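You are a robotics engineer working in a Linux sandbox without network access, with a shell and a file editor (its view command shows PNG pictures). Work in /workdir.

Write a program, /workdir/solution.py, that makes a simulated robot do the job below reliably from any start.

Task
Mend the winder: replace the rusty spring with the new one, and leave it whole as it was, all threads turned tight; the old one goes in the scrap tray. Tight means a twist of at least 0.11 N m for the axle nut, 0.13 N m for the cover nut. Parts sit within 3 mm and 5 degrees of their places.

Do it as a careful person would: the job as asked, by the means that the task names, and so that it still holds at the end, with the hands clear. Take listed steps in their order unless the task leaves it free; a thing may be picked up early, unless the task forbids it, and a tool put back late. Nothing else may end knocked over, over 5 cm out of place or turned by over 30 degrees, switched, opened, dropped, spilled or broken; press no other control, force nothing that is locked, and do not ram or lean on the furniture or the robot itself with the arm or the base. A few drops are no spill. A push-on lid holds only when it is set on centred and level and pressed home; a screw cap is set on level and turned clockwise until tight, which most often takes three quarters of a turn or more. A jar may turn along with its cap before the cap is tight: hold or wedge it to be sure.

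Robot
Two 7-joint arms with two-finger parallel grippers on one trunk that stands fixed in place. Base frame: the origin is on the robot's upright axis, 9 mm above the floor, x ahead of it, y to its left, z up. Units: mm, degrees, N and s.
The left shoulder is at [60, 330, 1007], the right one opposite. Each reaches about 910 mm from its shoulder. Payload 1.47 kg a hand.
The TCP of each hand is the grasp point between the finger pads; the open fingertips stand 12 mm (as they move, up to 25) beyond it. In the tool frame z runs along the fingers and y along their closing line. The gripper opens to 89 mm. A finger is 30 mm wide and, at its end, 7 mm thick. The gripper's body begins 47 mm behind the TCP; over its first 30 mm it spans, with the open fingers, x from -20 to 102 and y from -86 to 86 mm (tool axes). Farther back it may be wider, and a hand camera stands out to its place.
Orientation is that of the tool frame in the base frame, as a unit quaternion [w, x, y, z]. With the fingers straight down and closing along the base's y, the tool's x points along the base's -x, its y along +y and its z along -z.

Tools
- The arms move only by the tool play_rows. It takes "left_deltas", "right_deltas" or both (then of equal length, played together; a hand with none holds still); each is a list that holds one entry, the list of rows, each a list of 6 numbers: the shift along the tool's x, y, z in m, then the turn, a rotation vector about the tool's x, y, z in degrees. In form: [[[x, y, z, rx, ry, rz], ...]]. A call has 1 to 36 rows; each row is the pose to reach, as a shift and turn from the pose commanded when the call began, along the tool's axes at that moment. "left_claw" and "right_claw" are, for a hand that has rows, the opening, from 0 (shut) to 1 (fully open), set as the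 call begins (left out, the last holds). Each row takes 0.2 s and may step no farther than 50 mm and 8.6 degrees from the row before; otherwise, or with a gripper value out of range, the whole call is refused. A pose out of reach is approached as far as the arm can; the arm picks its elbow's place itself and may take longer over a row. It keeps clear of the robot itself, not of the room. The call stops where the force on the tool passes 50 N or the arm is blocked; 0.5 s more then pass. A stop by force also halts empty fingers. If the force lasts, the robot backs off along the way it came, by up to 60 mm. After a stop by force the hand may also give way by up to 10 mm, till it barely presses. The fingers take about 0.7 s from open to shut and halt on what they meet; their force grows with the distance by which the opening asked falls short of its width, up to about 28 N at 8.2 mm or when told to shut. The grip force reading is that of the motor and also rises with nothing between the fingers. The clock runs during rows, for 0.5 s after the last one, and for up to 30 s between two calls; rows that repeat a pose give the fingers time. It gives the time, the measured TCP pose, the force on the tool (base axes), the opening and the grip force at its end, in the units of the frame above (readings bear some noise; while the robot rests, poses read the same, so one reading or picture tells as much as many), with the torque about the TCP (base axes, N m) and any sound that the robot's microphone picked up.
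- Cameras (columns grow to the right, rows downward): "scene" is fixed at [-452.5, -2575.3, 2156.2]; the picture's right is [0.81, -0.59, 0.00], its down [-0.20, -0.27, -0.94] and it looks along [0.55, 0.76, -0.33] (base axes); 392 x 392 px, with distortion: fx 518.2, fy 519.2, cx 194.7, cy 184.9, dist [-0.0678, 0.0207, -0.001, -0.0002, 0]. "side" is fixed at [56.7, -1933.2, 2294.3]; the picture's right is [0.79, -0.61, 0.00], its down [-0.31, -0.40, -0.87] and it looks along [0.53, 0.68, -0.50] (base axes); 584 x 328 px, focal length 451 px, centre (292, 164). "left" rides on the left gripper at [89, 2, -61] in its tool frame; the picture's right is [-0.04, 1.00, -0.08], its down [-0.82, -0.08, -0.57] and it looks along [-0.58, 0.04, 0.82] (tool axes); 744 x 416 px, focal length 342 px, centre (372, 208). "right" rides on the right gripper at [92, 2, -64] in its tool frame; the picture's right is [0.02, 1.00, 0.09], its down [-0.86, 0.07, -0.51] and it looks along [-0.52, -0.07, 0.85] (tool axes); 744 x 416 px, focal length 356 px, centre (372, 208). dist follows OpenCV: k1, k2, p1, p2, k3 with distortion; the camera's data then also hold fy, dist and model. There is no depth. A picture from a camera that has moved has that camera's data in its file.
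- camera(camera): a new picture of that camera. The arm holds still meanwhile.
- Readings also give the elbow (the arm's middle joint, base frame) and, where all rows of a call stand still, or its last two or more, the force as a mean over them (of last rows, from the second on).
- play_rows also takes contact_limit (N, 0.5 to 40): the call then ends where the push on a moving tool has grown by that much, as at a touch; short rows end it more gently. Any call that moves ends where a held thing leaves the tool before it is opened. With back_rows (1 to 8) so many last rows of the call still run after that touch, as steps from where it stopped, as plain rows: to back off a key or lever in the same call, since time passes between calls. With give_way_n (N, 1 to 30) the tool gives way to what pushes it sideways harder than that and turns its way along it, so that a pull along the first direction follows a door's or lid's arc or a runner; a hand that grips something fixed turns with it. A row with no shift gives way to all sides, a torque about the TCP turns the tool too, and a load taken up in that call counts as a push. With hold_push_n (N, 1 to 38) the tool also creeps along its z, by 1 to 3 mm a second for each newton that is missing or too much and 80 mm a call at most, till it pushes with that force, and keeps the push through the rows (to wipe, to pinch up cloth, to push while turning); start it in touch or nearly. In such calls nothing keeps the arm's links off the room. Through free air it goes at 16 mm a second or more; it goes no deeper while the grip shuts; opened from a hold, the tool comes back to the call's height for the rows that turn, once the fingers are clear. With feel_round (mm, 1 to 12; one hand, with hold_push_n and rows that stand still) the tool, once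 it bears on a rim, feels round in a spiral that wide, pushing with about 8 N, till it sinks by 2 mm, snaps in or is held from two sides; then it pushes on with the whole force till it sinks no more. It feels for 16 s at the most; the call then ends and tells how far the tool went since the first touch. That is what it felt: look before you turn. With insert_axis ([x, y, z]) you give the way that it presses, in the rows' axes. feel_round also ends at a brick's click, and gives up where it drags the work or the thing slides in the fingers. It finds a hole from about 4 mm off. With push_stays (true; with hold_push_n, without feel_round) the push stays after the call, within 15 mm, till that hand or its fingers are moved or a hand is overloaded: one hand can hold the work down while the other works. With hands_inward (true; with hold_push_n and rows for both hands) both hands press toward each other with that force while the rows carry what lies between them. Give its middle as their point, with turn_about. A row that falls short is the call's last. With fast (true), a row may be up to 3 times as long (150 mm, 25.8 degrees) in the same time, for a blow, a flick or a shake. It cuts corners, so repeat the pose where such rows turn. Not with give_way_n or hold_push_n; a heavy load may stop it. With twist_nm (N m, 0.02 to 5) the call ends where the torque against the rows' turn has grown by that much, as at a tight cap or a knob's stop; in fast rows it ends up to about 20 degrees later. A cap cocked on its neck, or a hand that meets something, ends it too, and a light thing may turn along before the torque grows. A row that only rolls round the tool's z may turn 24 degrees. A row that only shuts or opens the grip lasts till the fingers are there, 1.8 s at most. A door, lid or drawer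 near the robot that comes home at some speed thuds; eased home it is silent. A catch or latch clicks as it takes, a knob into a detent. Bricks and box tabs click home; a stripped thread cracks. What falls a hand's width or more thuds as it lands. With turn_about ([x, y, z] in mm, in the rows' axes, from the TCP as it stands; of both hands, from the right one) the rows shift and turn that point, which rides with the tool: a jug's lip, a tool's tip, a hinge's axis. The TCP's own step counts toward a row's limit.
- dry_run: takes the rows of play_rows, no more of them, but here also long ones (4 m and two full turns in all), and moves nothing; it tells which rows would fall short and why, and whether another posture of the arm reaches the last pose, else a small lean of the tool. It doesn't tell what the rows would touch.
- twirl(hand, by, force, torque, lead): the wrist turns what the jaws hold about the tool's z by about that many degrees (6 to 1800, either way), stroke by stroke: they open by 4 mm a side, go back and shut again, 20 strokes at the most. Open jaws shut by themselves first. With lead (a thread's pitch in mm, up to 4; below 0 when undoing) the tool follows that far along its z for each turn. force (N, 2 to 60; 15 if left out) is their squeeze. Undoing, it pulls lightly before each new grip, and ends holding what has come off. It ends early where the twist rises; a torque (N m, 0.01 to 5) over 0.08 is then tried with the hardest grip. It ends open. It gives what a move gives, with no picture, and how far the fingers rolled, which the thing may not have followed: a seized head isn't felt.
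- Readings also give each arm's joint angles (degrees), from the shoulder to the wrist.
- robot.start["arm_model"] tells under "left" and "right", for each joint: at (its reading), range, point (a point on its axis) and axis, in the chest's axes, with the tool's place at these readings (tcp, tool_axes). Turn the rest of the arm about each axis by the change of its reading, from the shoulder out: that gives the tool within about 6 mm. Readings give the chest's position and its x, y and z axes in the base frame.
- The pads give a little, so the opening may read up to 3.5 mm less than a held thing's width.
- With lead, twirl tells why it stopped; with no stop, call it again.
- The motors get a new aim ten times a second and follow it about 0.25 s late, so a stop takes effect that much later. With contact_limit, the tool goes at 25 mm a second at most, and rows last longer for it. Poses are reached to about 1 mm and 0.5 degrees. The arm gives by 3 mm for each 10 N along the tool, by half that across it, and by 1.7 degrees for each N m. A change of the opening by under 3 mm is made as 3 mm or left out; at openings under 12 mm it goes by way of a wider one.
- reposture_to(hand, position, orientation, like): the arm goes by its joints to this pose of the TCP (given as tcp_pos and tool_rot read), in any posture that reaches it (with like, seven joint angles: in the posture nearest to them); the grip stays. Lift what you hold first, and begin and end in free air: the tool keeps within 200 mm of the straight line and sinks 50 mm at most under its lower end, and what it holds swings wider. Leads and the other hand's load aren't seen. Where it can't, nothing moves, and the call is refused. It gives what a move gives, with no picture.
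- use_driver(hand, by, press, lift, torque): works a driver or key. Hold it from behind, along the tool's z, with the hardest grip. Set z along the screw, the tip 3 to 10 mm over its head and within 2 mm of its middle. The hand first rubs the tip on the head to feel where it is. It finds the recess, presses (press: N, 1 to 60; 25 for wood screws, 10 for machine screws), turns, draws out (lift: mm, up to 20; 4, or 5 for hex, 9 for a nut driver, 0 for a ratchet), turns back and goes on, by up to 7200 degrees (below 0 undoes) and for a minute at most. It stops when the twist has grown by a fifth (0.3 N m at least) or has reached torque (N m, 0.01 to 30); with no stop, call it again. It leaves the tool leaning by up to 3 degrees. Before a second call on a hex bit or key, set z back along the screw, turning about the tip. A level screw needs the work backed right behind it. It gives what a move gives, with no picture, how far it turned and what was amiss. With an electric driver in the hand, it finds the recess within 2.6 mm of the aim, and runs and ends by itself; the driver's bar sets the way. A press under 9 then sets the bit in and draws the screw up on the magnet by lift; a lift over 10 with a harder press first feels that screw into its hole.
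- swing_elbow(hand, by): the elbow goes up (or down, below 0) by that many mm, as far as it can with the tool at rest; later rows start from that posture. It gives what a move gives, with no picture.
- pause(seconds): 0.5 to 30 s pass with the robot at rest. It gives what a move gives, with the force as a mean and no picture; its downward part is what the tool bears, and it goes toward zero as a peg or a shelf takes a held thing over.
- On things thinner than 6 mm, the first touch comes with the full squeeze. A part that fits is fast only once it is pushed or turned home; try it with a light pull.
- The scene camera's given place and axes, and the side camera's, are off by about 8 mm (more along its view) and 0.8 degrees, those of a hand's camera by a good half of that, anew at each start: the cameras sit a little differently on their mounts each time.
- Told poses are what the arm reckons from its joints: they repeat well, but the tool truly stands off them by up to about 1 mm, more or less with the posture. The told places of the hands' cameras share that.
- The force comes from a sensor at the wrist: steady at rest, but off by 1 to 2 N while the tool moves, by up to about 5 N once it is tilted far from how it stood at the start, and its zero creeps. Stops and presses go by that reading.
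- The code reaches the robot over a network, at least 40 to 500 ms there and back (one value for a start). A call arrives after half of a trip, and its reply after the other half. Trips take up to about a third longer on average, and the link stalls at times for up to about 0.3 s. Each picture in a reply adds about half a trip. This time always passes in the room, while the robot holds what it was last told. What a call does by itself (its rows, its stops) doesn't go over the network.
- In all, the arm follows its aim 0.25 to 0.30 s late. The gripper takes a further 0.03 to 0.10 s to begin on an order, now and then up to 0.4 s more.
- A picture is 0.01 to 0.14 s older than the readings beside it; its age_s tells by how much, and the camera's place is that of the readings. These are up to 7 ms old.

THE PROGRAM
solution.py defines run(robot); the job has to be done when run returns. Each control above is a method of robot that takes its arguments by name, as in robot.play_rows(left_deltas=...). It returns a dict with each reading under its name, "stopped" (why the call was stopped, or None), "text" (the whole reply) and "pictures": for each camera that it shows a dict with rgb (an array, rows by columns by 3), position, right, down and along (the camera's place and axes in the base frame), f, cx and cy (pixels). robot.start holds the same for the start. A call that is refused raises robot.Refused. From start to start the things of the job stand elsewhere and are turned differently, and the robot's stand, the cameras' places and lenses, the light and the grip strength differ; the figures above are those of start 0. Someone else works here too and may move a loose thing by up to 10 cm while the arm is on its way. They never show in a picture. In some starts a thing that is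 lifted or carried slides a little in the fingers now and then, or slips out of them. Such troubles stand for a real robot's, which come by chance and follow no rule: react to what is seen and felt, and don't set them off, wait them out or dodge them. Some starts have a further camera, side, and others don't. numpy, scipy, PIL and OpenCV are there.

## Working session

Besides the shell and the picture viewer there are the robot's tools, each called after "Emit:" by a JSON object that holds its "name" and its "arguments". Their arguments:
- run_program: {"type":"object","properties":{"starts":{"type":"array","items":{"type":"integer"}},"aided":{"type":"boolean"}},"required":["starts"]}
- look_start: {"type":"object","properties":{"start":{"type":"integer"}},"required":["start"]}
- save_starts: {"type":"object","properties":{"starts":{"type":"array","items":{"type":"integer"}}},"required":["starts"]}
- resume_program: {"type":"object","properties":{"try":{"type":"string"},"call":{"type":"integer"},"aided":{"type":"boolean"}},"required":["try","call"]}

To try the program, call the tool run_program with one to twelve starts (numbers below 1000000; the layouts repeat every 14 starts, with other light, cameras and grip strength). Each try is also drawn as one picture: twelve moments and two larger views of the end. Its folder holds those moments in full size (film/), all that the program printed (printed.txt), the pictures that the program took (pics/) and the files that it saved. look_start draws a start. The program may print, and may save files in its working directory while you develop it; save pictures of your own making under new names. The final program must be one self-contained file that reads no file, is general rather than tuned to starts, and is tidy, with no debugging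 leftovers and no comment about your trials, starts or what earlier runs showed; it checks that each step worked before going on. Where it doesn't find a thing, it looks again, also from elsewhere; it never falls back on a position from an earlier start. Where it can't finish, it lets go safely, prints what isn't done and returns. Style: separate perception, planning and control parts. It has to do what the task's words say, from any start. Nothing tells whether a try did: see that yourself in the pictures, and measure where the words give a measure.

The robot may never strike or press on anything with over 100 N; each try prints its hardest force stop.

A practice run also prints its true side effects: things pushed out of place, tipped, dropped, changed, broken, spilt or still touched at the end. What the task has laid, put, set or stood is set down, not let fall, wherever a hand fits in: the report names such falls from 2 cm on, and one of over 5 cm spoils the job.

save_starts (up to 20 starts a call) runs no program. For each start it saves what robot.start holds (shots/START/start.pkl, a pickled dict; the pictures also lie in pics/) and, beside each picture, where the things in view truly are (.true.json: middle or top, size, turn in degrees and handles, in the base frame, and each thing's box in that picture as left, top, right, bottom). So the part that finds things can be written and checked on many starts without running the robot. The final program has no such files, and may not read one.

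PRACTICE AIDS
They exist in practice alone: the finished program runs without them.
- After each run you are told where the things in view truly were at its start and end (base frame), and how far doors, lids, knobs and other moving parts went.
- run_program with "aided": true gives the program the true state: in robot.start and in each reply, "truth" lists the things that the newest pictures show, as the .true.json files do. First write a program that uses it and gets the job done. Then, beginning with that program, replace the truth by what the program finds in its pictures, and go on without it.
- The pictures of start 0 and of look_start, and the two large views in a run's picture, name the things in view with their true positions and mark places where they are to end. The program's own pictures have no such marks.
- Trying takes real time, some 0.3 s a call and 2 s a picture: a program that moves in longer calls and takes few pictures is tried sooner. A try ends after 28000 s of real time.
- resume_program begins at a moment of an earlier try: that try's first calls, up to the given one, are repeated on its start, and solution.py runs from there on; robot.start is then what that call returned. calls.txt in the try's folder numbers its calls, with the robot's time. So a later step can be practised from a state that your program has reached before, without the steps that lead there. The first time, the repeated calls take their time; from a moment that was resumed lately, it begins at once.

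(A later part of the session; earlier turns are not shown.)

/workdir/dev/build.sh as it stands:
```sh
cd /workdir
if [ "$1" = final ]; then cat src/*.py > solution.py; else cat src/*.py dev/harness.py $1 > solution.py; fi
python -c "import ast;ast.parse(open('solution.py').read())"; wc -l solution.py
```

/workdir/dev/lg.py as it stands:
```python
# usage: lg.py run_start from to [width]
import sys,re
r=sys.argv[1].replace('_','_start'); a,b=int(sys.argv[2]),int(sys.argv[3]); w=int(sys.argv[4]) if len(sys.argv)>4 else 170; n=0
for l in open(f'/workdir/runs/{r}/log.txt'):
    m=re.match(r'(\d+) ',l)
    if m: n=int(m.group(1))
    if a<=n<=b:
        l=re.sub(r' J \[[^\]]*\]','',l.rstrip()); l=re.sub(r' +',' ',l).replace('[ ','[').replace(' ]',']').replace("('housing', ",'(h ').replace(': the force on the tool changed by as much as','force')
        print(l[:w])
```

```bash
cd /workdir && head -c 1500 runs/055_start5013/calls.txt; echo; ls runs/055_start5013/pics | grep -v json | head -70 | tr '\n' ' '; echo; ls runs/055_start61004/pics | grep -v json | tr '\n' ' '; echo; ls runs/054_start5004/pics | grep -v json | tr '\n' ' '; grep -n camera runs/055_start61004/calls.txt | cut -d: -f1 | tr '\n' ' '; echo;  grep -n camera runs/054_start5004/calls.txt | cut -d: -f1 | tr '\n' ' '; echo; grep -n camera runs/055_start5013/calls.txt | cut -d: -f1 | tr '\n' ' '
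```

```text
1 3.7 s reposture_to
2 7.4 s reposture_to
3 9.7 s play_rows
4 9.9 s camera
5 11.9 s play_rows
6 12.2 s camera
7 15.2 s play_rows
8 15.5 s camera
9 17.5 s play_rows
10 17.8 s camera
11 20.4 s play_rows
12 20.6 s camera
13 23.8 s play_rows
14 24.0 s camera
15 26.0 s play_rows
16 28.2 s play_rows
17 28.5 s camera
18 31.0 s play_rows
19 33.4 s play_rows
20 33.6 s camera
21 35.6 s play_rows
22 35.9 s camera
23 39.3 s play_rows
24 39.5 s camera
25 52.8 s play_rows
26 56.0 s play_rows
27 57.4 s play_rows
28 59.0 s play_rows
29 60.3 s play_rows
30 61.5 s play_rows
31 62.8 s play_rows
32 63.8 s play_rows
33 65.4 s play_rows
34 67.2 s play_rows
35 69.0 s play_rows
36 69.3 s camera
37 71.4 s play_rows
38 71.7 s camera
39 75.0 s play_rows
40 75.2 s camera
41 89.0 s play_rows
42 92.3 s play_rows
43 93.7 s play_rows
44 95.3 s play_rows
45 96.7 s play_rows
46 97.9 s play_rows
47 99.2 s play_rows
48 100.6 s play_rows
49 101.6 s play_rows
50 103.2 s play_rows
51 105.2 s play_rows
52 108.4 s play_rows
53 108.7 s camera
54 110.7 s play_rows
55 110.9 s camera
56 114.3 s play_rows
57 114.6 s camera
58 129.4 s play_rows
59 132.6 s play_rows
60 134.0 s play_rows
61 135.6 s play_rows
62 137.1 s play_rows
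63 138.5 s play_rows
64 139.7 s play_rows
65 141.0 s play_rows
66 142.2 s play_rows
67 143.2 s play_rows
68 144.8 s play_rows
69 146.6 s play_rows
70 150.0 s play_rows
71 150.3 s camera
72 152.2 s play_rows
73 152.5 s camera
74 155.8 s play_rows
75 156.0 s camera
76 169.6 s play_rows
77 172.8 s play
000_left.png 000_right.png 000_scene.png 000_side.png 005_left.png 007_left.png 010_left.png 012_left.png 015_left.png 017_left.png 021_right.png 025_left.png 027_left.png 030_left.png 045_left.png 048_left.png 050_left.png 067_left.png 069_left.png 072_left.png 089_left.png 091_left.png 094_left.png 108_left.png 111_left.png 113_left.png 126_left.png 128_left.png 130_left.png 144_left.png 146_left.png 148_left.png 151_left.png 154_left.png 167_left.png 170_left.png 172_left.png 175_left.png 177_left.png 179_left.png 182_left.png 184_left.png 187_left.png 189_left.png 191_left.png 194_left.png 196_left.png 239_left.png 242_left.png 244_left.png 257_left.png 259_left.png 261_left.png 264_left.png 266_left.png 268_left.png 275_left.png 277_left.png 279_left.png 281_left.png 283_left.png 290_left.png 292_left.png 294_left.png 301_left.png 303_left.png 305_left.png 307_left.png 310_left.png 312_left.png 
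000_left.png 000_right.png 000_scene.png 000_side.png 005_left.png 007_left.png 010_left.png 013_left.png 015_left.png 018_left.png 021_right.png 025_left.png 027_left.png 082_left.png 084_left.png 150_left.png 152_left.png 164_left.png 167_left.png 205_left.png 207_left.png 213_left.png 220_left.png 222_left.png 228_left.png 236_right.png 239_left.png 243_right.png 250_right.png 257_right.png 260_left.png 262_left.png 270_left.png 278_left.png 280_left.png 282_left.png 290_left.png 298_left.png 300_left.png 302_left.png 310_left.png 359_left.png 361_left.png 363_left.png 371_left.png 380_left.png 382_left.png 384_left.png 392_left.png 777_left.png 779_left.png 781_left.png 788_left.png 846_left.png 850_right.png 
000_left.png 000_right.png 000_scene.png 000_side.png 005_left.png 007_left.png 010_left.png 012_left.png 014_left.png 017_left.png 020_right.png 024_left.png 026_left.png 080_left.png 082_left.png 148_left.png 150_left.png 163_left.png 165_left.png 203_left.png 205_left.png 211_left.png 218_left.png 220_left.png 227_left.png 234_right.png 238_left.png 241_right.png 248_right.png 255_right.png 258_left.png 260_left.png 267_left.png 276_left.png 278_left.png 280_left.png 288_left.png 296_left.png 298_left.png 300_left.png 308_left.png 357_left.png 360_left.png 362_left.png 369_left.png 377_left.png 379_left.png 381_left.png 389_left.png 483_left.png 485_left.png 487_left.png 494_left.png 554_left.png 557_right.png 4 6 8 10 12 14 17 20 22 63 65 120 122 133 135 168 170 176 182 184 190 197 200 203 210 216 219 221 228 236 238 240 247 255 257 259 266 312 314 316 323 332 334 336 343 717 719 721 728 784 788 
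4 6 8 10 12 14 17 20 22 62 64 119 121 132 134 167 169 175 181 183 189 196 199 202 209 215 218 220 227 235 237 239 246 254 256 258 265 311 313 315 322 330 332 334 341 431 433 435 442 499 502 
4 6 8 10 12 14 17 20 22 24 36 38 40 53 55 57 71 73 75 87 89 91 102 104 106 118 120 122 124 126 138 140 142 144 146 148 150 152 154 156 158 160 162 202 204 206 218 220 222 224 226 228 234 236 238 240 242 248 250 252 258 260 262 264 266 268 270 272 274 276 278 280 345 347 358 360 393 395 401 407 409 415 422 425 428 435 441 444 447 459 461 470 472 474 481 489 491 493 500 508 510 512 519 567 569 571 578 587 589 591 595 597 599 606 696 698 700 704 706 708 715 763 766 
```

```bash
cd /workdir && python - <<'E'
import glob,cv2,numpy as np
ims=[cv2.imread(f'runs/055_start5013/pics/{n}_left.png')[::-1,::-1] for n in ('025','027','030','045')]
cv2.imwrite('view/a.png',np.vstack([np.hstack(ims[i:i+2]) for i in range(0,4,2)]))
E
sh dev/build.sh
```

```text
2094 solution.py
```

View /workdir/view/a.png

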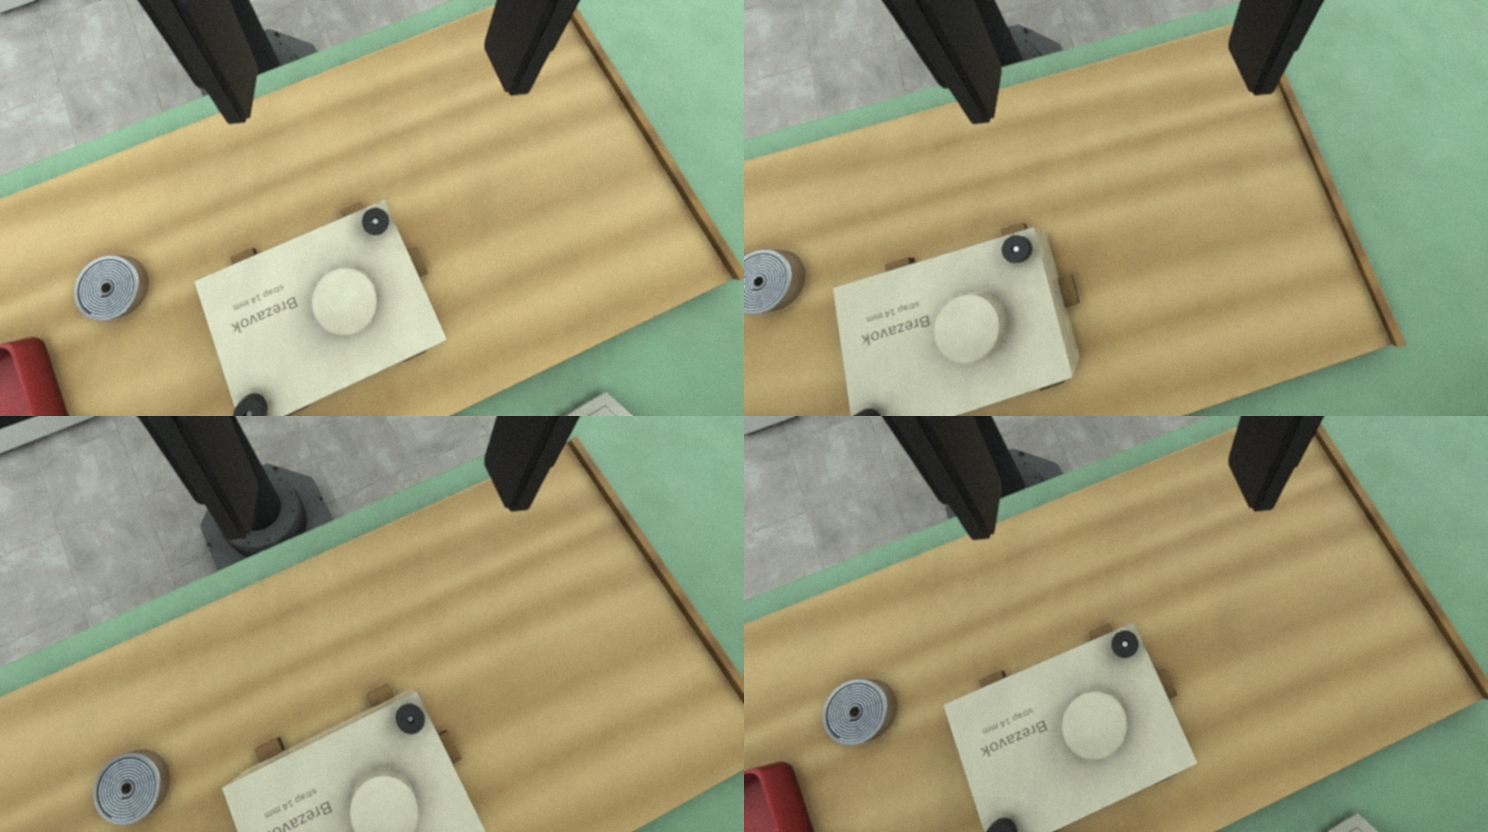

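Emit:
{"name": "run_program", "arguments": {"starts": [5013,61004,61002], "aided": true}}

```text
start 5013: the program ran to its end; ended at 1372 s after 643 calls; force stops 0; side effects: none; picture: runs/056_start5013/film.png
truly, at the start (base frame, mm): new spring middle [654.0, -69.0, 758.0], turned -44.0 degrees; winder cover middle [730.0, 93.0, 789.0], turned -88.0 degrees; cover nut middle [687.0, 154.0, 797.0], turned -88.0 degrees; cover nut middle [773.0, 33.0, 797.0], turned -88.0 degrees; winder scrap top [719.0, -176.0, 756.0], turned -83.0 degrees; winder work board middle [690.0, 92.0, 749.0], turned -88.0 degrees; winder housing middle [730.0, 93.0, 777.0], turned -88.0 degrees
truly, at the end (base frame, mm): new spring middle [730.0, 115.0, 762.0], turned -25.0 degrees; winder cover middle [730.0, 94.0, 789.0], turned -88.0 degrees; cover nut middle [688.0, 154.0, 797.0], turned -27.0 degrees; cover nut middle [774.0, 32.0, 797.0], turned -147.0 degrees; rusty spring middle [721.0, -176.0, 762.0], turned -84.0 degrees; winder scrap top [720.0, -176.0, 756.0], turned -83.0 degrees; scrap tray middle [720.0, -176.0, 764.0], turned -83.0 degrees; winder work board middle [691.0, 91.0, 749.0], turned -88.0 degrees; winder housing middle [731.0, 93.0, 777.0], turned -88.0 degrees
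[t1372 c643] The winder is mended and the rusty spring is in the scrap tray.

start 61004: the program ran to its end; ended at 1425 s after 794 calls; force stops 0; side effects: none; picture: runs/056_start61004/film.png
truly, at the start (base frame, mm): new spring middle [645.0, 82.0, 744.0], turned 133.0 degrees; winder cover middle [737.0, 119.0, 775.0], turned -87.0 degrees; cover nut middle [692.0, 178.0, 783.0], turned -87.0 degrees; winder scrap top [756.0, -132.0, 742.0], turned -88.0 degrees; winder work board middle [697.0, 116.0, 735.0], turned -87.0 degrees
truly, at the end (base frame, mm): new spring middle [736.0, 140.0, 748.0], turned 162.0 degrees; winder cover middle [736.0, 118.0, 775.0], turned -87.0 degrees; cover nut middle [693.0, 178.0, 783.0], turned -46.0 degrees; cover nut middle [781.0, 59.0, 783.0], turned 166.0 degrees; rusty spring middle [757.0, -133.0, 748.0], turned -88.0 degrees; winder scrap top [756.0, -133.0, 742.0], turned -88.0 degrees; scrap tray middle [756.0, -133.0, 750.0], turned -88.0 degrees; winder work board middle [697.0, 116.0, 735.0], turned -87.0 degrees; winder housing middle [737.0, 118.0, 763.0], turned -87.0 degrees
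[t1425 c794] The winder is mended and the rusty spring is in the scrap tray.

start 61002: the program ran to its end; ended at 994 s after 522 calls; force stops 0; side effects: none; picture: runs/056_start61002/film.png
truly, at the start (base frame, mm): new spring middle [821.0, -20.0, 747.0], turned -89.0 degrees; winder cover middle [720.0, 97.0, 779.0], turned -90.0 degrees; cover nut middle [679.0, 159.0, 786.0], turned -90.0 degrees; cover nut middle [761.0, 35.0, 788.0], turned -132.0 degrees; winder scrap top [692.0, -150.0, 745.0], turned -98.0 degrees; scrap tray middle [692.0, -150.0, 753.0], turned -98.0 degrees; winder work board middle [680.0, 97.0, 738.0], turned -90.0 degrees; winder housing middle [720.0, 97.0, 766.0], turned -90.0 degrees
truly, at the end (base frame, mm): new spring middle [720.0, 119.0, 751.0], turned -109.0 degrees; winder cover middle [720.0, 97.0, 779.0], turned -90.0 degrees; cover nut middle [679.0, 159.0, 786.0], turned -51.0 degrees; cover nut middle [761.0, 35.0, 786.0], turned 125.0 degrees; rusty spring middle [693.0, -149.0, 751.0], turned -98.0 degrees; winder scrap top [692.0, -150.0, 745.0], turned -98.0 degrees; scrap tray middle [692.0, -150.0, 753.0], turned -98.0 degrees; winder work board middle [681.0, 97.0, 738.0], turned -90.0 degrees; winder housing middle [720.0, 97.0, 766.0], turned -90.0 degrees; shutter winder leaflet middle [968.0, 132.0, 859.0], turned -93.0 degrees
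[t994 c522] The winder is mended and the rusty spring is in the scrap tray.
```

```bash
cd /workdir; python dev/lg.py 056_5013 17 60 170 | grep -v "move<go<view_of"; grep -c . runs/056_start5013/log.txt; grep "!!\|While" runs/056_start5013/log.txt | cut -c1-120
```

```text
17 PIC v007 view_of<find_tray<survey (h [730.0, 93.0, 777.0], -88.0, 0)
 = tray scrap tray [720.7 -175.6 751.2] y97.4 l0.0 true [719. -176. 752.] y-83 tilt 0 ERR [1.7 0.4 -0.8]
## 1 take off the cover nut call 17 t 28.2 cpu 1
18 t31 R move<rest<go [620.2 -330.3 977.7] y-0.0 l0.3 g88.8 F [0.2 0.1 0.1] Tz0.00
20 PIC v008 view_of<find<remove (h [730.0, 93.0, 777.0], -88.0, 0)
 = spot8 z790 cover nut None true [687. 154. 791.] y-88 tilt 0
22 PIC v009 view_of<find<remove (h [730.0, 93.0, 777.0], -88.0, 0)
 = search cover nut None true [687. 154. 791.] y-88 tilt 0
 = search^ cover nut None true [687. 154. 791.] y-88 tilt 0
24 PIC v010 view_of<find<remove (h [730.0, 93.0, 777.0], -88.0, 0)
 = search cover nut None true [687. 154. 791.] y-88 tilt 0
 = search^ cover nut None true [687. 154. 791.] y-88 tilt 0
 = search cover nut None true [687. 154. 791.] y-88 tilt 0
 = search^ cover nut None true [687. 154. 791.] y-88 tilt 0
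 = search_ cover nut None true [687. 154. 791.] y-88 tilt 0
26 PIC v011 view_of<find<remove (h [730.0, 93.0, 777.0], -88.0, 0)
 = search cover nut None true [687. 154. 791.] y-88 tilt 0
 = search^ cover nut None true [687. 154. 791.] y-88 tilt 0
 = search cover nut None true [687. 154. 791.] y-88 tilt 0
 = search^ cover nut None true [687. 154. 791.] y-88 tilt 0
 = search_ cover nut [686.8 154.1 788.2] y0.0 l54.0 true [687. 154. 791.] y-88 tilt 0 ERR [-0.2 0.1 -2.8]
 = winder winder housing [730.1 115.7 751.] y-88.0 l0.0 true [729.2 115. 752.] y-88 tilt 0 ERR [0.8 0.7 -1.]
 shove pinch w20 tips7 y0 l0
27 t71 L move<go<lift_out [687. 154.5 843.6] y-0.1 l0.1 g26.0 F [-0.1 -0.2 0.4] Tz0.00
28 t74 L slide<lift_out<help_up [687. 154.1 817.9] y-0.2 l0.2 g25.6 F [0.4 -0.1 0.3] Tz0.01
29 t76 L grip<close_on<lift_out [687. 154.1 818.] y-0.2 l0.2 g25.6 F [0.4 -0. 0.3] Tz0.01
30 t77 L grip<close_on<lift_out [687. 154.1 818.] y-0.2 l0.2 g20.0 F [0.4 0. 0.3] Tz0.02
31 t78 L slide<draw_up<lift_out [686.7 154.2 818.] y-0.2 l0.3 g20.0 F [0.2 0.2 0.3] Tz0.00 STOP 2 force was asked; the comman
32 t80 L slide<draw_up<lift_out [686.6 154.3 818.] y-0.2 l0.3 g20.0 F [-0.1 0.5 0.4] Tz-0.01 STOP 2 force was asked; the comman
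33 t81 L slide<draw_up<lift_out [686.6 154.3 818.] y-0.2 l0.3 g20.0 F [0. 0.2 0.5] Tz-0.03 STOP 2 force was asked; the comman
34 t82 L slide<draw_up<lift_out [686.6 154.3 818.] y-0.2 l0.3 g20.0 F [0.3 0.2 0.3] Tz-0.01
!! While trying to take off the cover nut: the cover nut is caught.
35 t83 L grip<free_hand [687.5 154.2 817.8] y-0.2 l0.3 g28.8 F [0.2 0.1 0.2] Tz0.01
36 t85 L slide<free_hand [687.2 154.2 844.6] y-0.2 l0.4 g28.8 F [0.1 0.2 0.2] Tz0.00
38 PIC v012 view_of<find<remove (h [730.0, 93.0, 777.0], -88.0, 0)
40 PIC v013 view_of<find<remove (h [730.0, 93.0, 777.0], -88.0, 0)
 = search cover nut None true [687. 154. 791.] y-88 tilt 0
 = search^ cover nut None true [687. 154. 791.] y-88 tilt 0
42 PIC v014 view_of<find<remove (h [730.0, 93.0, 777.0], -88.0, 0)
 = search cover nut None true [687. 154. 791.] y-88 tilt 0
 = search^ cover nut None true [687. 154. 791.] y-88 tilt 0
 = search cover nut None true [687. 154. 791.] y-88 tilt 0
 = search^ cover nut None true [687. 154. 791.] y-88 tilt 0
 = search_ cover nut [688. 153.6 787.2] y94.0 l54.0 true [687. 154. 791.] y-88 tilt 0 ERR [1. -0.4 -3.8]
 = winder winder housing [729.6 116.3 750.7] y-87.8 l0.0 true [729.2 115. 752.] y-88 tilt 0 ERR [0.4 1.4 -1.3]
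 shove pinch w20 tips7 y94 l0
43 t111 L move<go<lift_out [689.3 153.8 844.] y94.1 l0.1 g25.2 F [0.5 0.1 0.4] Tz0.01
44 t114 L slide<lift_out<help_up [688.6 153.3 816.5] y94.0 l0.2 g25.2 F [0.4 0.1 0.5] Tz0.01
45 t116 L grip<close_on<lift_out [688.7 153.3 816.7] y94.0 l0.1 g25.2 F [0.3 0.1 0.3] Tz0.01
46 t117 L grip<close_on<lift_out [687.6 153.8 816.3] y94.1 l0.2 g20.0 F [0.7 0.3 0.3] Tz0.02
47 t119 L slide<draw_up<lift_out [687.1 153.7 816.3] y94.1 l0.3 g20.0 F [0.2 0. 0.5] Tz0.02 STOP 2 force was asked; the comman
48 t120 L slide<draw_up<lift_out [687.7 153.7 816.3] y94.0 l0.3 g20.0 F [0.2 0.2 0.3] Tz0.02 STOP 2 force was asked; the comman
49 t121 L slide<draw_up<lift_out [688.3 153.3 818.] y94.0 l0.5 g20.0 F [0.8 0.1 -2.5] Tz0.03 STOP 3 force was asked; the comman
50 t122 L slide<draw_up<lift_out [687.9 153.5 816.3] y94.0 l0.2 g20.0 F [0.3 0.3 -1.] Tz0.04
!! While trying to take off the cover nut: the cover nut is caught.
51 t124 L grip<free_hand [687.8 153.4 816.6] y94.0 l0.2 g28.8 F [0.5 -0. -0.1] Tz0.01
52 t126 L slide<free_hand [687.4 153.6 844.5] y94.0 l0.2 g28.8 F [0.4 0. 0.1] Tz0.00
54 PIC v015 view_of<find<remove (h [730.0, 93.0, 777.0], -88.0, 0)
56 PIC v016 view_of<find<remove (h [730.0, 93.0, 777.0], -88.0, 0)
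 = search cover nut None true [688. 154. 791.] y-88 tilt 0
 = search^ cover nut None true [688. 154. 791.] y-88 tilt 0
58 PIC v017 view_of<find<remove (h [730.0, 93.0, 777.0], -88.0, 0)
 = search cover nut None true [688. 154. 791.] y-88 tilt 0
 = search^ cover nut None true [688. 154. 791.] y-88 tilt 0
 = search cover nut None true [688. 154. 791.] y-88 tilt 0
 = search^ cover nut None true [688. 154. 791.] y-88 tilt 0
 = search_ cover nut [688.3 153.8 787.2] y108.0 l54.0 true [688. 154. 791.] y-88 tilt 0 ERR [0.3 -0.2 -3.8]
 = winder winder housing [730. 116. 750.9] y-88.1 l0.0 true [729.2 115. 752.] y-88 tilt 0 ERR [0.7 1. -1.1]
 shove pinch w20 tips12 y108 l0
59 t153 L move<go<lift_out [688. 154.1 845.6] y108.2 l0.3 g25.2 F [0.8 0. 0.] Tz0.01
60 t156 L slide<lift_out<help_up [688.8 154. 821.8] y108.1 l0.1 g25.2 F [0.8 -0.2 0.4] Tz0.01
855
!! While trying to take off the cover nut: the cover nut is caught.
!! While trying to take off the cover nut: the cover nut is caught.
!! While trying to take off the cover nut: the cover nut is caught.
!! While trying to take off the cover nut: the cover nut is caught.
!! While trying to fit the new spring: the new spring is not to be seen where it was.
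!! While trying to fit the reel: the reel is not to be seen where it was.
!! While trying to fit the cover nut: the cover nut is not to be seen where it was.
!! While trying to fit the cover nut: the cover nut is not to be seen where it was.
!! The winder is mended and the rusty spring is in the scrap tray.
```

```bash
cd /workdir && grep "^##" runs/056_start61004/log.txt | tail -5; python dev/lg.py 056_61004 395 480 150 | cut -c1-140
```

```text
## 10 fit the axle nut call 254 t 521.6 cpu 5
## 11 fit the cover call 311 t 654.6 cpu 5
## 12 fit the cover nut call 330 t 683.5 cpu 6
## 13 fit the cover nut call 729 t 1273.0 cpu 8
## 14 see that the rusty spring is still in the tray call 789 t 1414.9 cpu 8
395 t782 L grip<close_on<tighten [777. 57.9 803.1] y6.2 l25.1 g18.4 F [-2.1 1.5 0.8] Tz-0.05
396 t784 L relieve<close_on<tighten [777. 57.9 803.1] y6.2 l25.1 g18.4 F [-1.9 2.6 0.7] Tz-0.05
397 t785 L relieve<close_on<tighten [777. 57.9 803.1] y6.2 l25.1 g18.4 F [-1.7 1.7 0.7] Tz-0.02
398 t786 L relieve<close_on<tighten [777. 57.9 803.1] y6.2 l25.1 g18.4 F [-1.8 0.9 0.6] Tz-0.04
399 t788 L tighten<screw<put_on [777. 58.1 803.1] y3.5 l25.1 g18.4 F [-1.6 -0.1 0.9] Tz0.00
400 t789 L tighten<screw<put_on [777. 58.2 803.1] y0.2 l25.1 g18.4 F [-1.5 -0.5 1.2] Tz0.03
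401 t790 L tighten<screw<put_on [776.9 58.4 803.1] y-2.6 l25.1 g18.4 F [-1.6 0. 1.1] Tz0.03
402 t792 L tighten<screw<put_on [776.4 58.5 803.] y-5.6 l25.1 g18.4 F [-1.7 0.2 1.3] Tz0.04
403 t793 L tighten<screw<put_on [776.4 58.7 803.1] y-8.6 l25.1 g18.4 F [-1.7 0.1 1.1] Tz0.06
404 t795 L swing<screw<put_on [776.8 55.6 804.7] y34.3 l24.8 g26.9 F [-0.4 1. 0.9] Tz-0.06
405 t797 L swing<screw<put_on [779.3 61.9 804.] y-75.6 l24.7 g18.9 F [-1.9 0. 2.] Tz0.17 STOP 6 : the torque grew by the amount asked; the c
406 t799 L grip<screw<put_on [779.3 61.9 804.] y-75.6 l24.7 g26.9 F [-2.1 -0.8 1.9] Tz0.17
407 t801 L swing<tighten<screw [777.2 60.2 803.3] y-47.7 l24.8 g26.9 F [-2.3 -0.5 1.5] Tz0.17
408 t803 L move<tighten<screw [777.3 60.4 802.5] y-47.7 l24.8 g26.9 F [-2.2 -0.6 1.2] Tz0.16
409 t804 L swing<tighten<screw [776.7 58.3 803.] y-20.5 l25.2 g26.9 F [-2.4 0. 1.7] Tz0.08
410 t805 L move<tighten<screw [776.7 58.4 802.9] y-20.7 l25.3 g26.9 F [-2.3 0. 1.5] Tz0.08
411 t806 L swing<tighten<screw [777.2 57.8 803.5] y6.6 l25.0 g26.9 F [-1.6 0.3 0.8] Tz-0.01
412 t807 L move<tighten<screw [776.6 56.7 803.3] y6.4 l25.0 g26.9 F [-1.5 0. 0.7] Tz0.00
413 t809 L grip<close_on<tighten [776.6 56.7 803.3] y6.4 l25.0 g26.9 F [-1.5 0.1 0.8] Tz0.00
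414 t810 L grip<close_on<tighten [777. 58. 803.2] y6.5 l25.0 g19.2 F [-1.6 1.9 1.] Tz0.00
415 t812 L relieve<close_on<tighten [777. 58. 803.2] y6.5 l25.0 g19.2 F [-1.6 2.6 1.1] Tz0.00
416 t813 L relieve<close_on<tighten [777. 58. 803.2] y6.4 l25.0 g19.2 F [-1.4 1.1 0.8] Tz0.02
417 t814 L tighten<screw<put_on [777. 58.1 803.2] y3.5 l25.0 g19.2 F [-1.2 0.1 0.7] Tz0.00
418 t816 L tighten<screw<put_on [776.9 58.3 803.3] y0.2 l25.0 g19.2 F [-1.6 0.2 1.2] Tz0.02
419 t818 L tighten<screw<put_on [776.9 58.4 803.3] y-2.4 l25.0 g19.2 F [-1.8 0.3 0.5] Tz0.01
420 t819 L tighten<screw<put_on [776.9 58.5 803.3] y-5.5 l25.0 g19.2 F [-1.9 -0.7 1.1] Tz0.06
421 t820 L tighten<screw<put_on [776.7 58.7 803.6] y-8.4 l25.0 g19.2 F [-2. -0.1 1.2] Tz0.03
422 t822 L swing<screw<put_on [776.5 56. 802.5] y34.3 l24.9 g27.2 F [-1. 0.7 -0.1] Tz-0.07
423 t825 L swing<screw<put_on [779. 61.7 803.3] y-75.7 l24.7 g19.2 F [-2.8 0.3 1.8] Tz0.21 STOP 6 : the torque grew by the amount asked; the
424 t826 L grip<screw<put_on [779.1 61.7 803.4] y-75.7 l24.7 g27.2 F [-2.5 -0.4 1.7] Tz0.18
425 t828 L swing<tighten<screw [778.4 61.9 804.3] y-47.6 l24.9 g27.2 F [-2.1 -0.4 1.5] Tz0.15
426 t828 L move<tighten<screw [778.4 61. 803.1] y-47.5 l25.2 g27.2 F [-2.1 -0.7 2.1] Tz0.17
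427 t830 L swing<tighten<screw [777. 58.8 803.8] y-20.5 l25.1 g27.2 F [-2.4 -0.4 1.] Tz0.09
428 t831 L move<tighten<screw [776.5 58.5 802.8] y-20.6 l25.2 g27.2 F [-1.8 -0.4 1.2] Tz0.09
429 t832 L swing<tighten<screw [776.7 57. 802.8] y6.6 l24.8 g27.2 F [-1.6 0.3 0.6] Tz-0.02
430 t833 L move<tighten<screw [776.6 56.5 803.3] y6.5 l24.8 g27.2 F [-1.7 0.3 0.6] Tz-0.02
431 t834 L grip<close_on<tighten [776.6 56.5 803.3] y6.5 l24.8 g27.2 F [-1.6 0.3 0.6] Tz-0.02
432 t836 L grip<close_on<tighten [776.9 57.9 803.2] y6.4 l24.8 g19.6 F [-1.5 1.8 0.8] Tz0.02
433 t838 L relieve<close_on<tighten [776.9 57.9 803.2] y6.4 l24.8 g19.6 F [-1.6 2.5 0.9] Tz0.03
434 t839 L relieve<close_on<tighten [776.9 58. 803.2] y6.5 l24.8 g19.6 F [-1. 1.1 0.5] Tz0.04
435 t840 L tighten<screw<put_on [776.8 58.1 803.2] y3.4 l24.8 g19.6 F [-1.3 0.4 0.7] Tz-0.01
436 t842 L tighten<screw<put_on [776.8 58.2 803.2] y0.3 l24.8 g19.6 F [-2. 0.5 0.8] Tz0.01
437 t843 L tighten<screw<put_on [776.8 58.4 803.2] y-2.6 l24.8 g19.6 F [-1.4 -0.3 1.] Tz0.03
438 t844 L tighten<screw<put_on [776.8 58.3 803.4] y-5.6 l24.7 g19.6 F [-2.1 -0.4 1.] Tz0.05
439 t846 L tighten<screw<put_on [776.8 58.4 803.4] y-8.3 l24.8 g19.6 F [-2. -0.2 0.8] Tz0.04
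440 t848 L swing<screw<put_on [777. 56.8 803.3] y34.5 l25.2 g26.9 F [-0.9 0.5 -0.7] Tz-0.05
441 t850 L swing<screw<put_on [777.8 61.1 803.1] y-57.9 l24.4 g20.1 F [-1.9 -0.3 1.5] Tz0.16 STOP 6 : the torque grew by the amount asked; t
442 t852 L grip<screw<put_on [777.8 60.9 803.3] y-57.7 l24.5 g26.9 F [-2. -0.6 1.6] Tz0.17
443 t853 L swing<tighten<screw [777.4 61.2 803.5] y-47.4 l24.4 g26.9 F [-2.2 -0.8 1.6] Tz0.17
444 t854 L move<tighten<screw [778.2 60.1 803.3] y-47.4 l25.2 g26.9 F [-2.2 -0.8 1.6] Tz0.17
445 t856 L swing<tighten<screw [777. 59.2 803.1] y-20.8 l25.3 g26.9 F [-2.4 -0.2 0.5] Tz0.08
446 t856 L move<tighten<screw [777. 58.5 803.] y-20.5 l25.0 g26.9 F [-2. -0.1 1.2] Tz0.07
447 t858 L swing<tighten<screw [776.5 57.3 802.6] y6.5 l24.9 g26.9 F [-1.6 0.3 0.3] Tz-0.02
448 t859 L move<tighten<screw [776.6 57.3 802.8] y6.5 l24.9 g26.9 F [-1.4 0.5 0.2] Tz-0.03
449 t860 L grip<close_on<tighten [776.6 57.3 802.9] y6.5 l24.9 g26.9 F [-1.5 0.4 0.4] Tz-0.02
450 t862 L grip<close_on<tighten [776.6 57.7 803.] y6.3 l24.9 g18.9 F [-1.4 0.4 0.7] Tz-0.01
451 t863 L tighten<screw<put_on [776.6 57.8 803.] y3.5 l24.9 g18.9 F [-1.7 0.5 0.6] Tz0.02
452 t865 L tighten<screw<put_on [776.5 57.8 803.2] y0.5 l25.0 g18.9 F [-1.9 0.2 0.7] Tz0.00
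453 t866 L tighten<screw<put_on [776.4 57.9 803.2] y-2.6 l25.0 g18.9 F [-1.4 -0.1 1.1] Tz0.04
454 t868 L tighten<screw<put_on [776.4 58. 803.2] y-5.6 l24.9 g18.9 F [-1.9 0.2 0.9] Tz0.03
455 t869 L tighten<screw<put_on [776.4 58.2 803.2] y-8.7 l24.9 g18.9 F [-2.1 -0.1 1.1] Tz0.05
456 t871 L swing<screw<put_on [776.8 56.5 802.5] y34.3 l25.1 g26.9 F [-0.3 0.6 -0.2] Tz-0.03
457 t874 L swing<screw<put_on [777.8 61. 803.3] y-47.4 l25.0 g18.4 F [-1.6 0. 1.7] Tz0.13 STOP 6 : the torque grew by the amount asked; the 
458 t876 L grip<screw<put_on [777.7 59.5 803.3] y-47.4 l24.9 g26.9 F [-2.2 -0.2 1.6] Tz0.14
459 t877 L swing<tighten<screw [777.7 59.6 803.1] y-47.4 l24.9 g26.9 F [-2.2 -0.3 1.5] Tz0.14
460 t878 L move<tighten<screw [777.7 58.5 802.4] y-47.9 l24.9 g26.9 F [-2.4 -0.4 1.6] Tz0.16
461 t879 L swing<tighten<screw [776.6 56.9 803.1] y-20.5 l25.1 g26.9 F [-2.2 -0.4 0.6] Tz0.10
462 t880 L move<tighten<screw [776.5 57.4 802.7] y-20.5 l25.1 g26.9 F [-2.2 -0.1 0.8] Tz0.08
463 t882 L swing<tighten<screw [776.4 55.5 802.4] y6.2 l24.8 g26.9 F [-1.5 0.5 0.5] Tz-0.03
464 t883 L move<tighten<screw [776.7 57.1 802.7] y6.2 l24.9 g26.9 F [-1.6 0.4 0.6] Tz-0.03
465 t884 L grip<close_on<tighten [776.7 57. 802.6] y6.2 l24.8 g26.9 F [-1.6 0.4 0.6] Tz-0.03
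466 t886 L grip<close_on<tighten [776.7 57.7 802.7] y6.0 l24.9 g19.2 F [-1.9 1.7 0.7] Tz0.00
467 t887 L relieve<close_on<tighten [776.7 57.7 802.7] y6.0 l24.9 g19.2 F [-1.9 2.7 0.7] Tz-0.01
468 t889 L relieve<close_on<tighten [776.7 57.6 802.7] y6.0 l24.9 g19.2 F [-1.9 2.6 0.7] Tz-0.01
469 t890 L relieve<close_on<tighten [776.7 57.7 802.7] y6.0 l24.9 g19.2 F [-1.5 1.5 0.5] Tz0.00
470 t892 L tighten<screw<put_on [776.7 57.9 802.7] y3.1 l25.0 g19.2 F [-1.6 0.7 0.5] Tz0.00
471 t893 L tighten<screw<put_on [776.7 58. 802.7] y0.3 l25.0 g19.2 F [-1.9 0.2 0.4] Tz0.02
472 t895 L tighten<screw<put_on [776.6 58.2 802.8] y-2.8 l25.0 g19.2 F [-1.8 0.1 0.6] Tz0.02
473 t897 L tighten<screw<put_on [776.7 58.4 803.1] y-5.7 l24.9 g19.2 F [-2.3 0.4 0.6] Tz0.02
474 t898 L tighten<screw<put_on [776.9 58.7 803.2] y-8.8 l24.9 g19.2 F [-2.4 0.3 0.8] Tz0.02
475 t900 L swing<screw<put_on [777. 56.5 804.] y33.9 l24.9 g27.2 F [-0.9 0.5 0.1] Tz-0.05
476 t902 L swing<screw<put_on [779.8 62.3 805.] y-75.7 l24.7 g18.9 F [-2. -0.9 1.4] Tz0.17 STOP 6 : the torque grew by the amount asked; the
477 t904 L grip<screw<put_on [779.8 62.3 805.] y-75.7 l24.7 g26.9 F [-2. -0.8 1.4] Tz0.16
478 t906 L swing<tighten<screw [777.7 60. 803.9] y-47.8 l24.8 g26.9 F [-1.9 -0.6 1.7] Tz0.15
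479 t908 L move<tighten<screw [777.9 59.5 802.] y-47.8 l24.9 g26.9 F [-2.3 -1.4 3.3] Tz0.19
480 t909 L swing<tighten<screw [777.1 59.2 801.8] y-20.6 l25.4 g26.9 F [-1.6 -0.6 1.8] Tz0.10
```

```bash
cd /workdir && sed -n 58,172p src/c_view.py; cat dev/off.py
```

```text
                         borderMode=cv2.BORDER_REPLICATE)


class EdgeMatch:
    """The edges of a picture that lie within reach (pixels) of a placed outline."""

    def __init__(self, view, outline, pose, reach):
        points, outward = pose @ outline[:, :3], outline[:, 6:9] @ pose.R.T
        sight = view.camera.p - points
        facing = (outline[:, 10] == 0) | ((sight * outward).sum(1) > 0.2 * np.linalg.norm(sight, axis=1))
        pixels = view.project(points)
        along = view.project(points + 0.2 * outline[:, 3:6] @ pose.R.T) - pixels
        along /= np.linalg.norm(along, axis=1, keepdims=True) + 1e-9
        across = along[:, ::-1] * [1, -1]
        across *= np.sign(((view.project(points + 0.2 * outward) - pixels) * across).sum(1))[:, None]

        steps = np.arange(-reach - 1, reach + 1.25, 0.5)
        scan = pixels[:, None] + steps[None, :, None] * across[:, None]
        profile = sum(view.colours(scan + k * along[:, None]) for k in (-1, 0, 1)) / 3
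        drop = profile[:, :-2] - profile[:, 2:]
        strength = np.linalg.norm(drop, axis=2)
        before, middle, after = strength[:, :-2], strength[:, 1:-1], strength[:, 2:]
        steps = steps[2:-2]
        peaks = (middle >= before) & (middle > after) & (middle > 4) & (drop[:, 1:-1, 2] * outline[:, 9:10] >= 0)
        merit = peaks * np.tanh(middle / 25) * np.exp(-0.7 * (steps / reach) ** 2)
        best = np.arange(len(points)), merit.argmax(1)
        bend = np.minimum(before[best] - 2 * middle[best] + after[best], -1e-6)
        offsets = steps[best[1]] + 0.25 * np.clip((before[best] - after[best]) / bend, -1, 1)

        self.expected = facing
        self.visible = facing & view.shows(pixels)
        self.found = self.visible & peaks[best]
        self.edges, self.across = pixels + offsets[:, None] * across, across

    def misfit(self, view, outline, pose):
        """The distances in pixels from the placed outline to the edges found."""
        return ((view.project(pose @ outline[:, :3]) - self.edges) * self.across).sum(1)[self.found]


def grain(image, faint):
    """Which way a picture's edges and stripes run, as the cosine and sine of twice the angle across them.

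    Both fade where the square of the contrast is below faint.
    """
    dx, dy = (cv2.Sobel(image, cv2.CV_32F, *order) / 8 for order in ((1, 0), (0, 1)))
    xx, yy, xy = (dx * dx).sum(2), (dy * dy).sum(2), (dx * dy).sum(2)
    return np.dstack([xx - yy, 2 * xy]) / (xx + yy + faint)[..., None]


class GrainMatch:
    """The grain of a view round a grid of places, at any of which a small thing may be."""
    REACH = 32

    def __init__(self, view, places):
        pixels = np.clip(view.project(places), 0, np.array(view.clear.shape[::-1]) - 2)
        corner, size = np.floor(pixels.min((0, 1))), np.ptp(pixels, axis=(0, 1)).astype(int) + 3
        patch = grain(cv2.getRectSubPix(view.image, size + 2 * self.REACH, corner + (size - 1) / 2), 10)
        self.patch = patch - cv2.GaussianBlur(patch, (0, 0), 6)  # takes out wide patterns
        self.view, self.seen, self.pixels = view, view.shows(pixels), (pixels - corner).astype(np.float32)

    def scores(self, outline, pose):
        """How well the grain runs along an outline, were the origin of its pose at each of the places."""
        pixels = self.view.project(pose @ outline[:, :3])
        along = self.view.project(pose @ (outline[:, :3] + 0.2 * outline[:, 3:6])) - pixels
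        angles = 2 * np.arctan2(along[:, 0], -along[:, 1])
        x, y = np.clip(np.round(pixels - self.view.project(pose.p)).astype(int) + self.REACH, 0, 2 * self.REACH).T
        pattern = np.zeros((2 * self.REACH + 1, 2 * self.REACH + 1, 2), np.float32)
        np.add.at(pattern, (y, x), np.c_[np.cos(angles), np.sin(angles)] / len(outline))
        scores = cv2.matchTemplate(self.patch, pattern, cv2.TM_CCORR)
        return cv2.remap(scores, self.pixels, None, cv2.INTER_LINEAR) * self.seen


def fit_edges(scene, spread, reaches):
    """Finds the x for which the (view, outline, pose) of scene(x) lie on edges.

    spread is how far from zero each figure of x is likely to be. Returns x, the share
    of the visible outline that lies on edges, and the share of it that is visible.
    """
    spread = np.asarray(spread, float)
    free = np.flatnonzero(spread)
    x = np.zeros(len(spread))

    def misfit(at):
        return np.concatenate([match.misfit(*sight) for match, sight in zip(matches, scene(at))])

    for reach in reaches:
        matches = [EdgeMatch(*sight, reach) for sight in scene(x)]
        errors, noise = misfit(x), max(0.4, reach / 5)
        slopes = np.stack([(misfit(x + 0.01 * unit) - errors) / 0.01 for unit in np.eye(len(x))[free]], axis=1)
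        step = np.zeros(len(free))
        for widen in (3, 2, 1, 1):
            weights = 1 / ((widen * noise) ** 2 + (errors + slopes @ step) ** 2)
            step = -np.linalg.solve(slopes.T * weights @ slopes + np.diag(spread[free] ** -2),
                                    slopes.T @ (weights * errors) + x[free] / spread[free] ** 2)
        x[free] += step
    visible = sum(match.visible.sum() for match in matches)
    expected = sum(match.expected.sum() for match in matches)
    return x, (abs(misfit(x)) < 0.9).sum() / max(visible, 1), visible / expected


@dataclass
class Sighting:
    pose: Pose
    support: float  # share of the visible outline that lies on edges
    visible: float  # share of the outline that is visible


def fit_pose(views, outline, guess, spread, reaches=(6, 4, 2.5, 2)):
    """The pose near a guess at which an outline matches the views."""
    x, support, visible = fit_edges(lambda by: [(view, outline, guess.nudged(by)) for view in views],
                                    spread, reaches)
    return Sighting(guess.nudged(x), support, visible)


def fit_silhouette(view, mask, corners, guess):
import sys,glob,pickle,os
os.chdir('/workdir')
for f in sorted(glob.glob('src/*.py')): exec(compile(open(f).read(),f,'exec'))
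def quat_R(q): return Rotation.from_quat([q[1],q[2],q[3],q[0]]).as_matrix()
def start_view(s,h,mount=np.zeros(6)):
    st=pickle.load(open(f'shots/{s}/start.pkl','rb'))
    return View(st['pictures'][h],Pose(st[h+'_tcp_pos'],quat_R(st[h+'_tool_rot'])),st[h+'_finger_gap'],mount)
def old_view(f,gap=88.8,mount=np.zeros(6)):
    d=pickle.load(open(f,'rb')); s=int(f.split('start')[1].split('/')[0]); v0=start_view(s,'left')
    tool=camera_pose(d['pic'])@(v0.told.inverse()@v0.tool)
    v=View(d['pic'],tool,gap,mount); v.truth=d['truth']; v.rgb=d['pic']['rgb']; return v
def tr(v,name): return [t for t in v.truth if t['name']==name]
def tpose(t): return Pose.level([*t['centre'][:2],t['foot_top_z'][0]],t['yaw'])
def draw(v,items,scale=3,pad=25,gamma=True):
    P=np.vstack([v.project(p@o[:,:3]) for o,p in items]); H,W=v.image.shape[:2]
    x0,y0=np.clip(P.min(0)-pad,0,[W-10,H-10]).astype(int); x1,y1=np.clip(P.max(0)+pad,[x0+10,y0+10],[W,H]).astype(int)
    im=np.clip(v.image[y0:y1,x0:x1,::-1],0,255).astype(np.uint8)
    if scale<0: scale=-scale/max(im.shape[:2])
    im=cv2.resize(np.ascontiguousarray(im),None,fx=scale,fy=scale,interpolation=cv2.INTER_CUBIC)
    for o,p in items:
        m=EdgeMatch(v,o,p,2); ok=np.zeros(len(o),bool); ok[m.found]=abs(m.misfit(v,o,p))<.9
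        for q,a,b in zip(v.project(p@o[:,:3]),m.visible,ok):
            if a: cv2.circle(im,tuple(((q-[x0,y0]+.5)*scale).astype(int)),1,(0,200,0) if b else (0,0,255),-1)
    return np.ascontiguousarray(im[::-1,::-1])
def montage(ims,cols,out='view/a.png'):
    H=max(i.shape[0] for i in ims);W=max(i.shape[1] for i in ims)
    ims=[cv2.copyMakeBorder(i,0,H-i.shape[0],0,W-i.shape[1],cv2.BORDER_CONSTANT) for i in ims]
    while len(ims)%cols: ims.append(np.zeros_like(ims[0]))
    cv2.imwrite(out,np.vstack([np.hstack(ims[i:i+cols]) for i in range(0,len(ims),cols)]))
np.set_printoptions(precision=2,suppress=True,linewidth=200)
def load(f):
    d=pickle.load(open(f,'rb')); p=dict(d['pic']); p['rgb']=cv2.imdecode(p['jpg'],1)
    v=View(p,Pose(*d['tool']),d['gap'],np.zeros(6) if d['mount'] is None else d['mount']); v.truth=d['truth']; v.rgb=p['rgb']; v.d=d; v.name=f[5:-4]; return v
def geo(views,T,fn,k0,sp,psp=[2,2,2,0,0,0],reaches=(5,3,2,2)):
    k0=np.array(k0,float)
    x,s,vis=fit_edges(lambda x:[(v,fn(*(k0+x[6:])),T.nudged(x[:6])) for v in views],[*psp,*sp],reaches)
    return x[:6],k0+x[6:],s,vis,[(fn(*(k0+x[6:])),T.nudged(x[:6]))]
def RG(r,z,n,sh=0,ft=0,c=(0,0)):
    o=ring(n,z,sh,ft); o[:,:2]=o[:,:2]*r/n+c; return o
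def RQ(a,b,z,sh,A=75,B=54,c=5):
    o=rectangle(A,B,z,sh,0,c); o[:,0]*=a/A; o[:,1]*=b/B; return o
```

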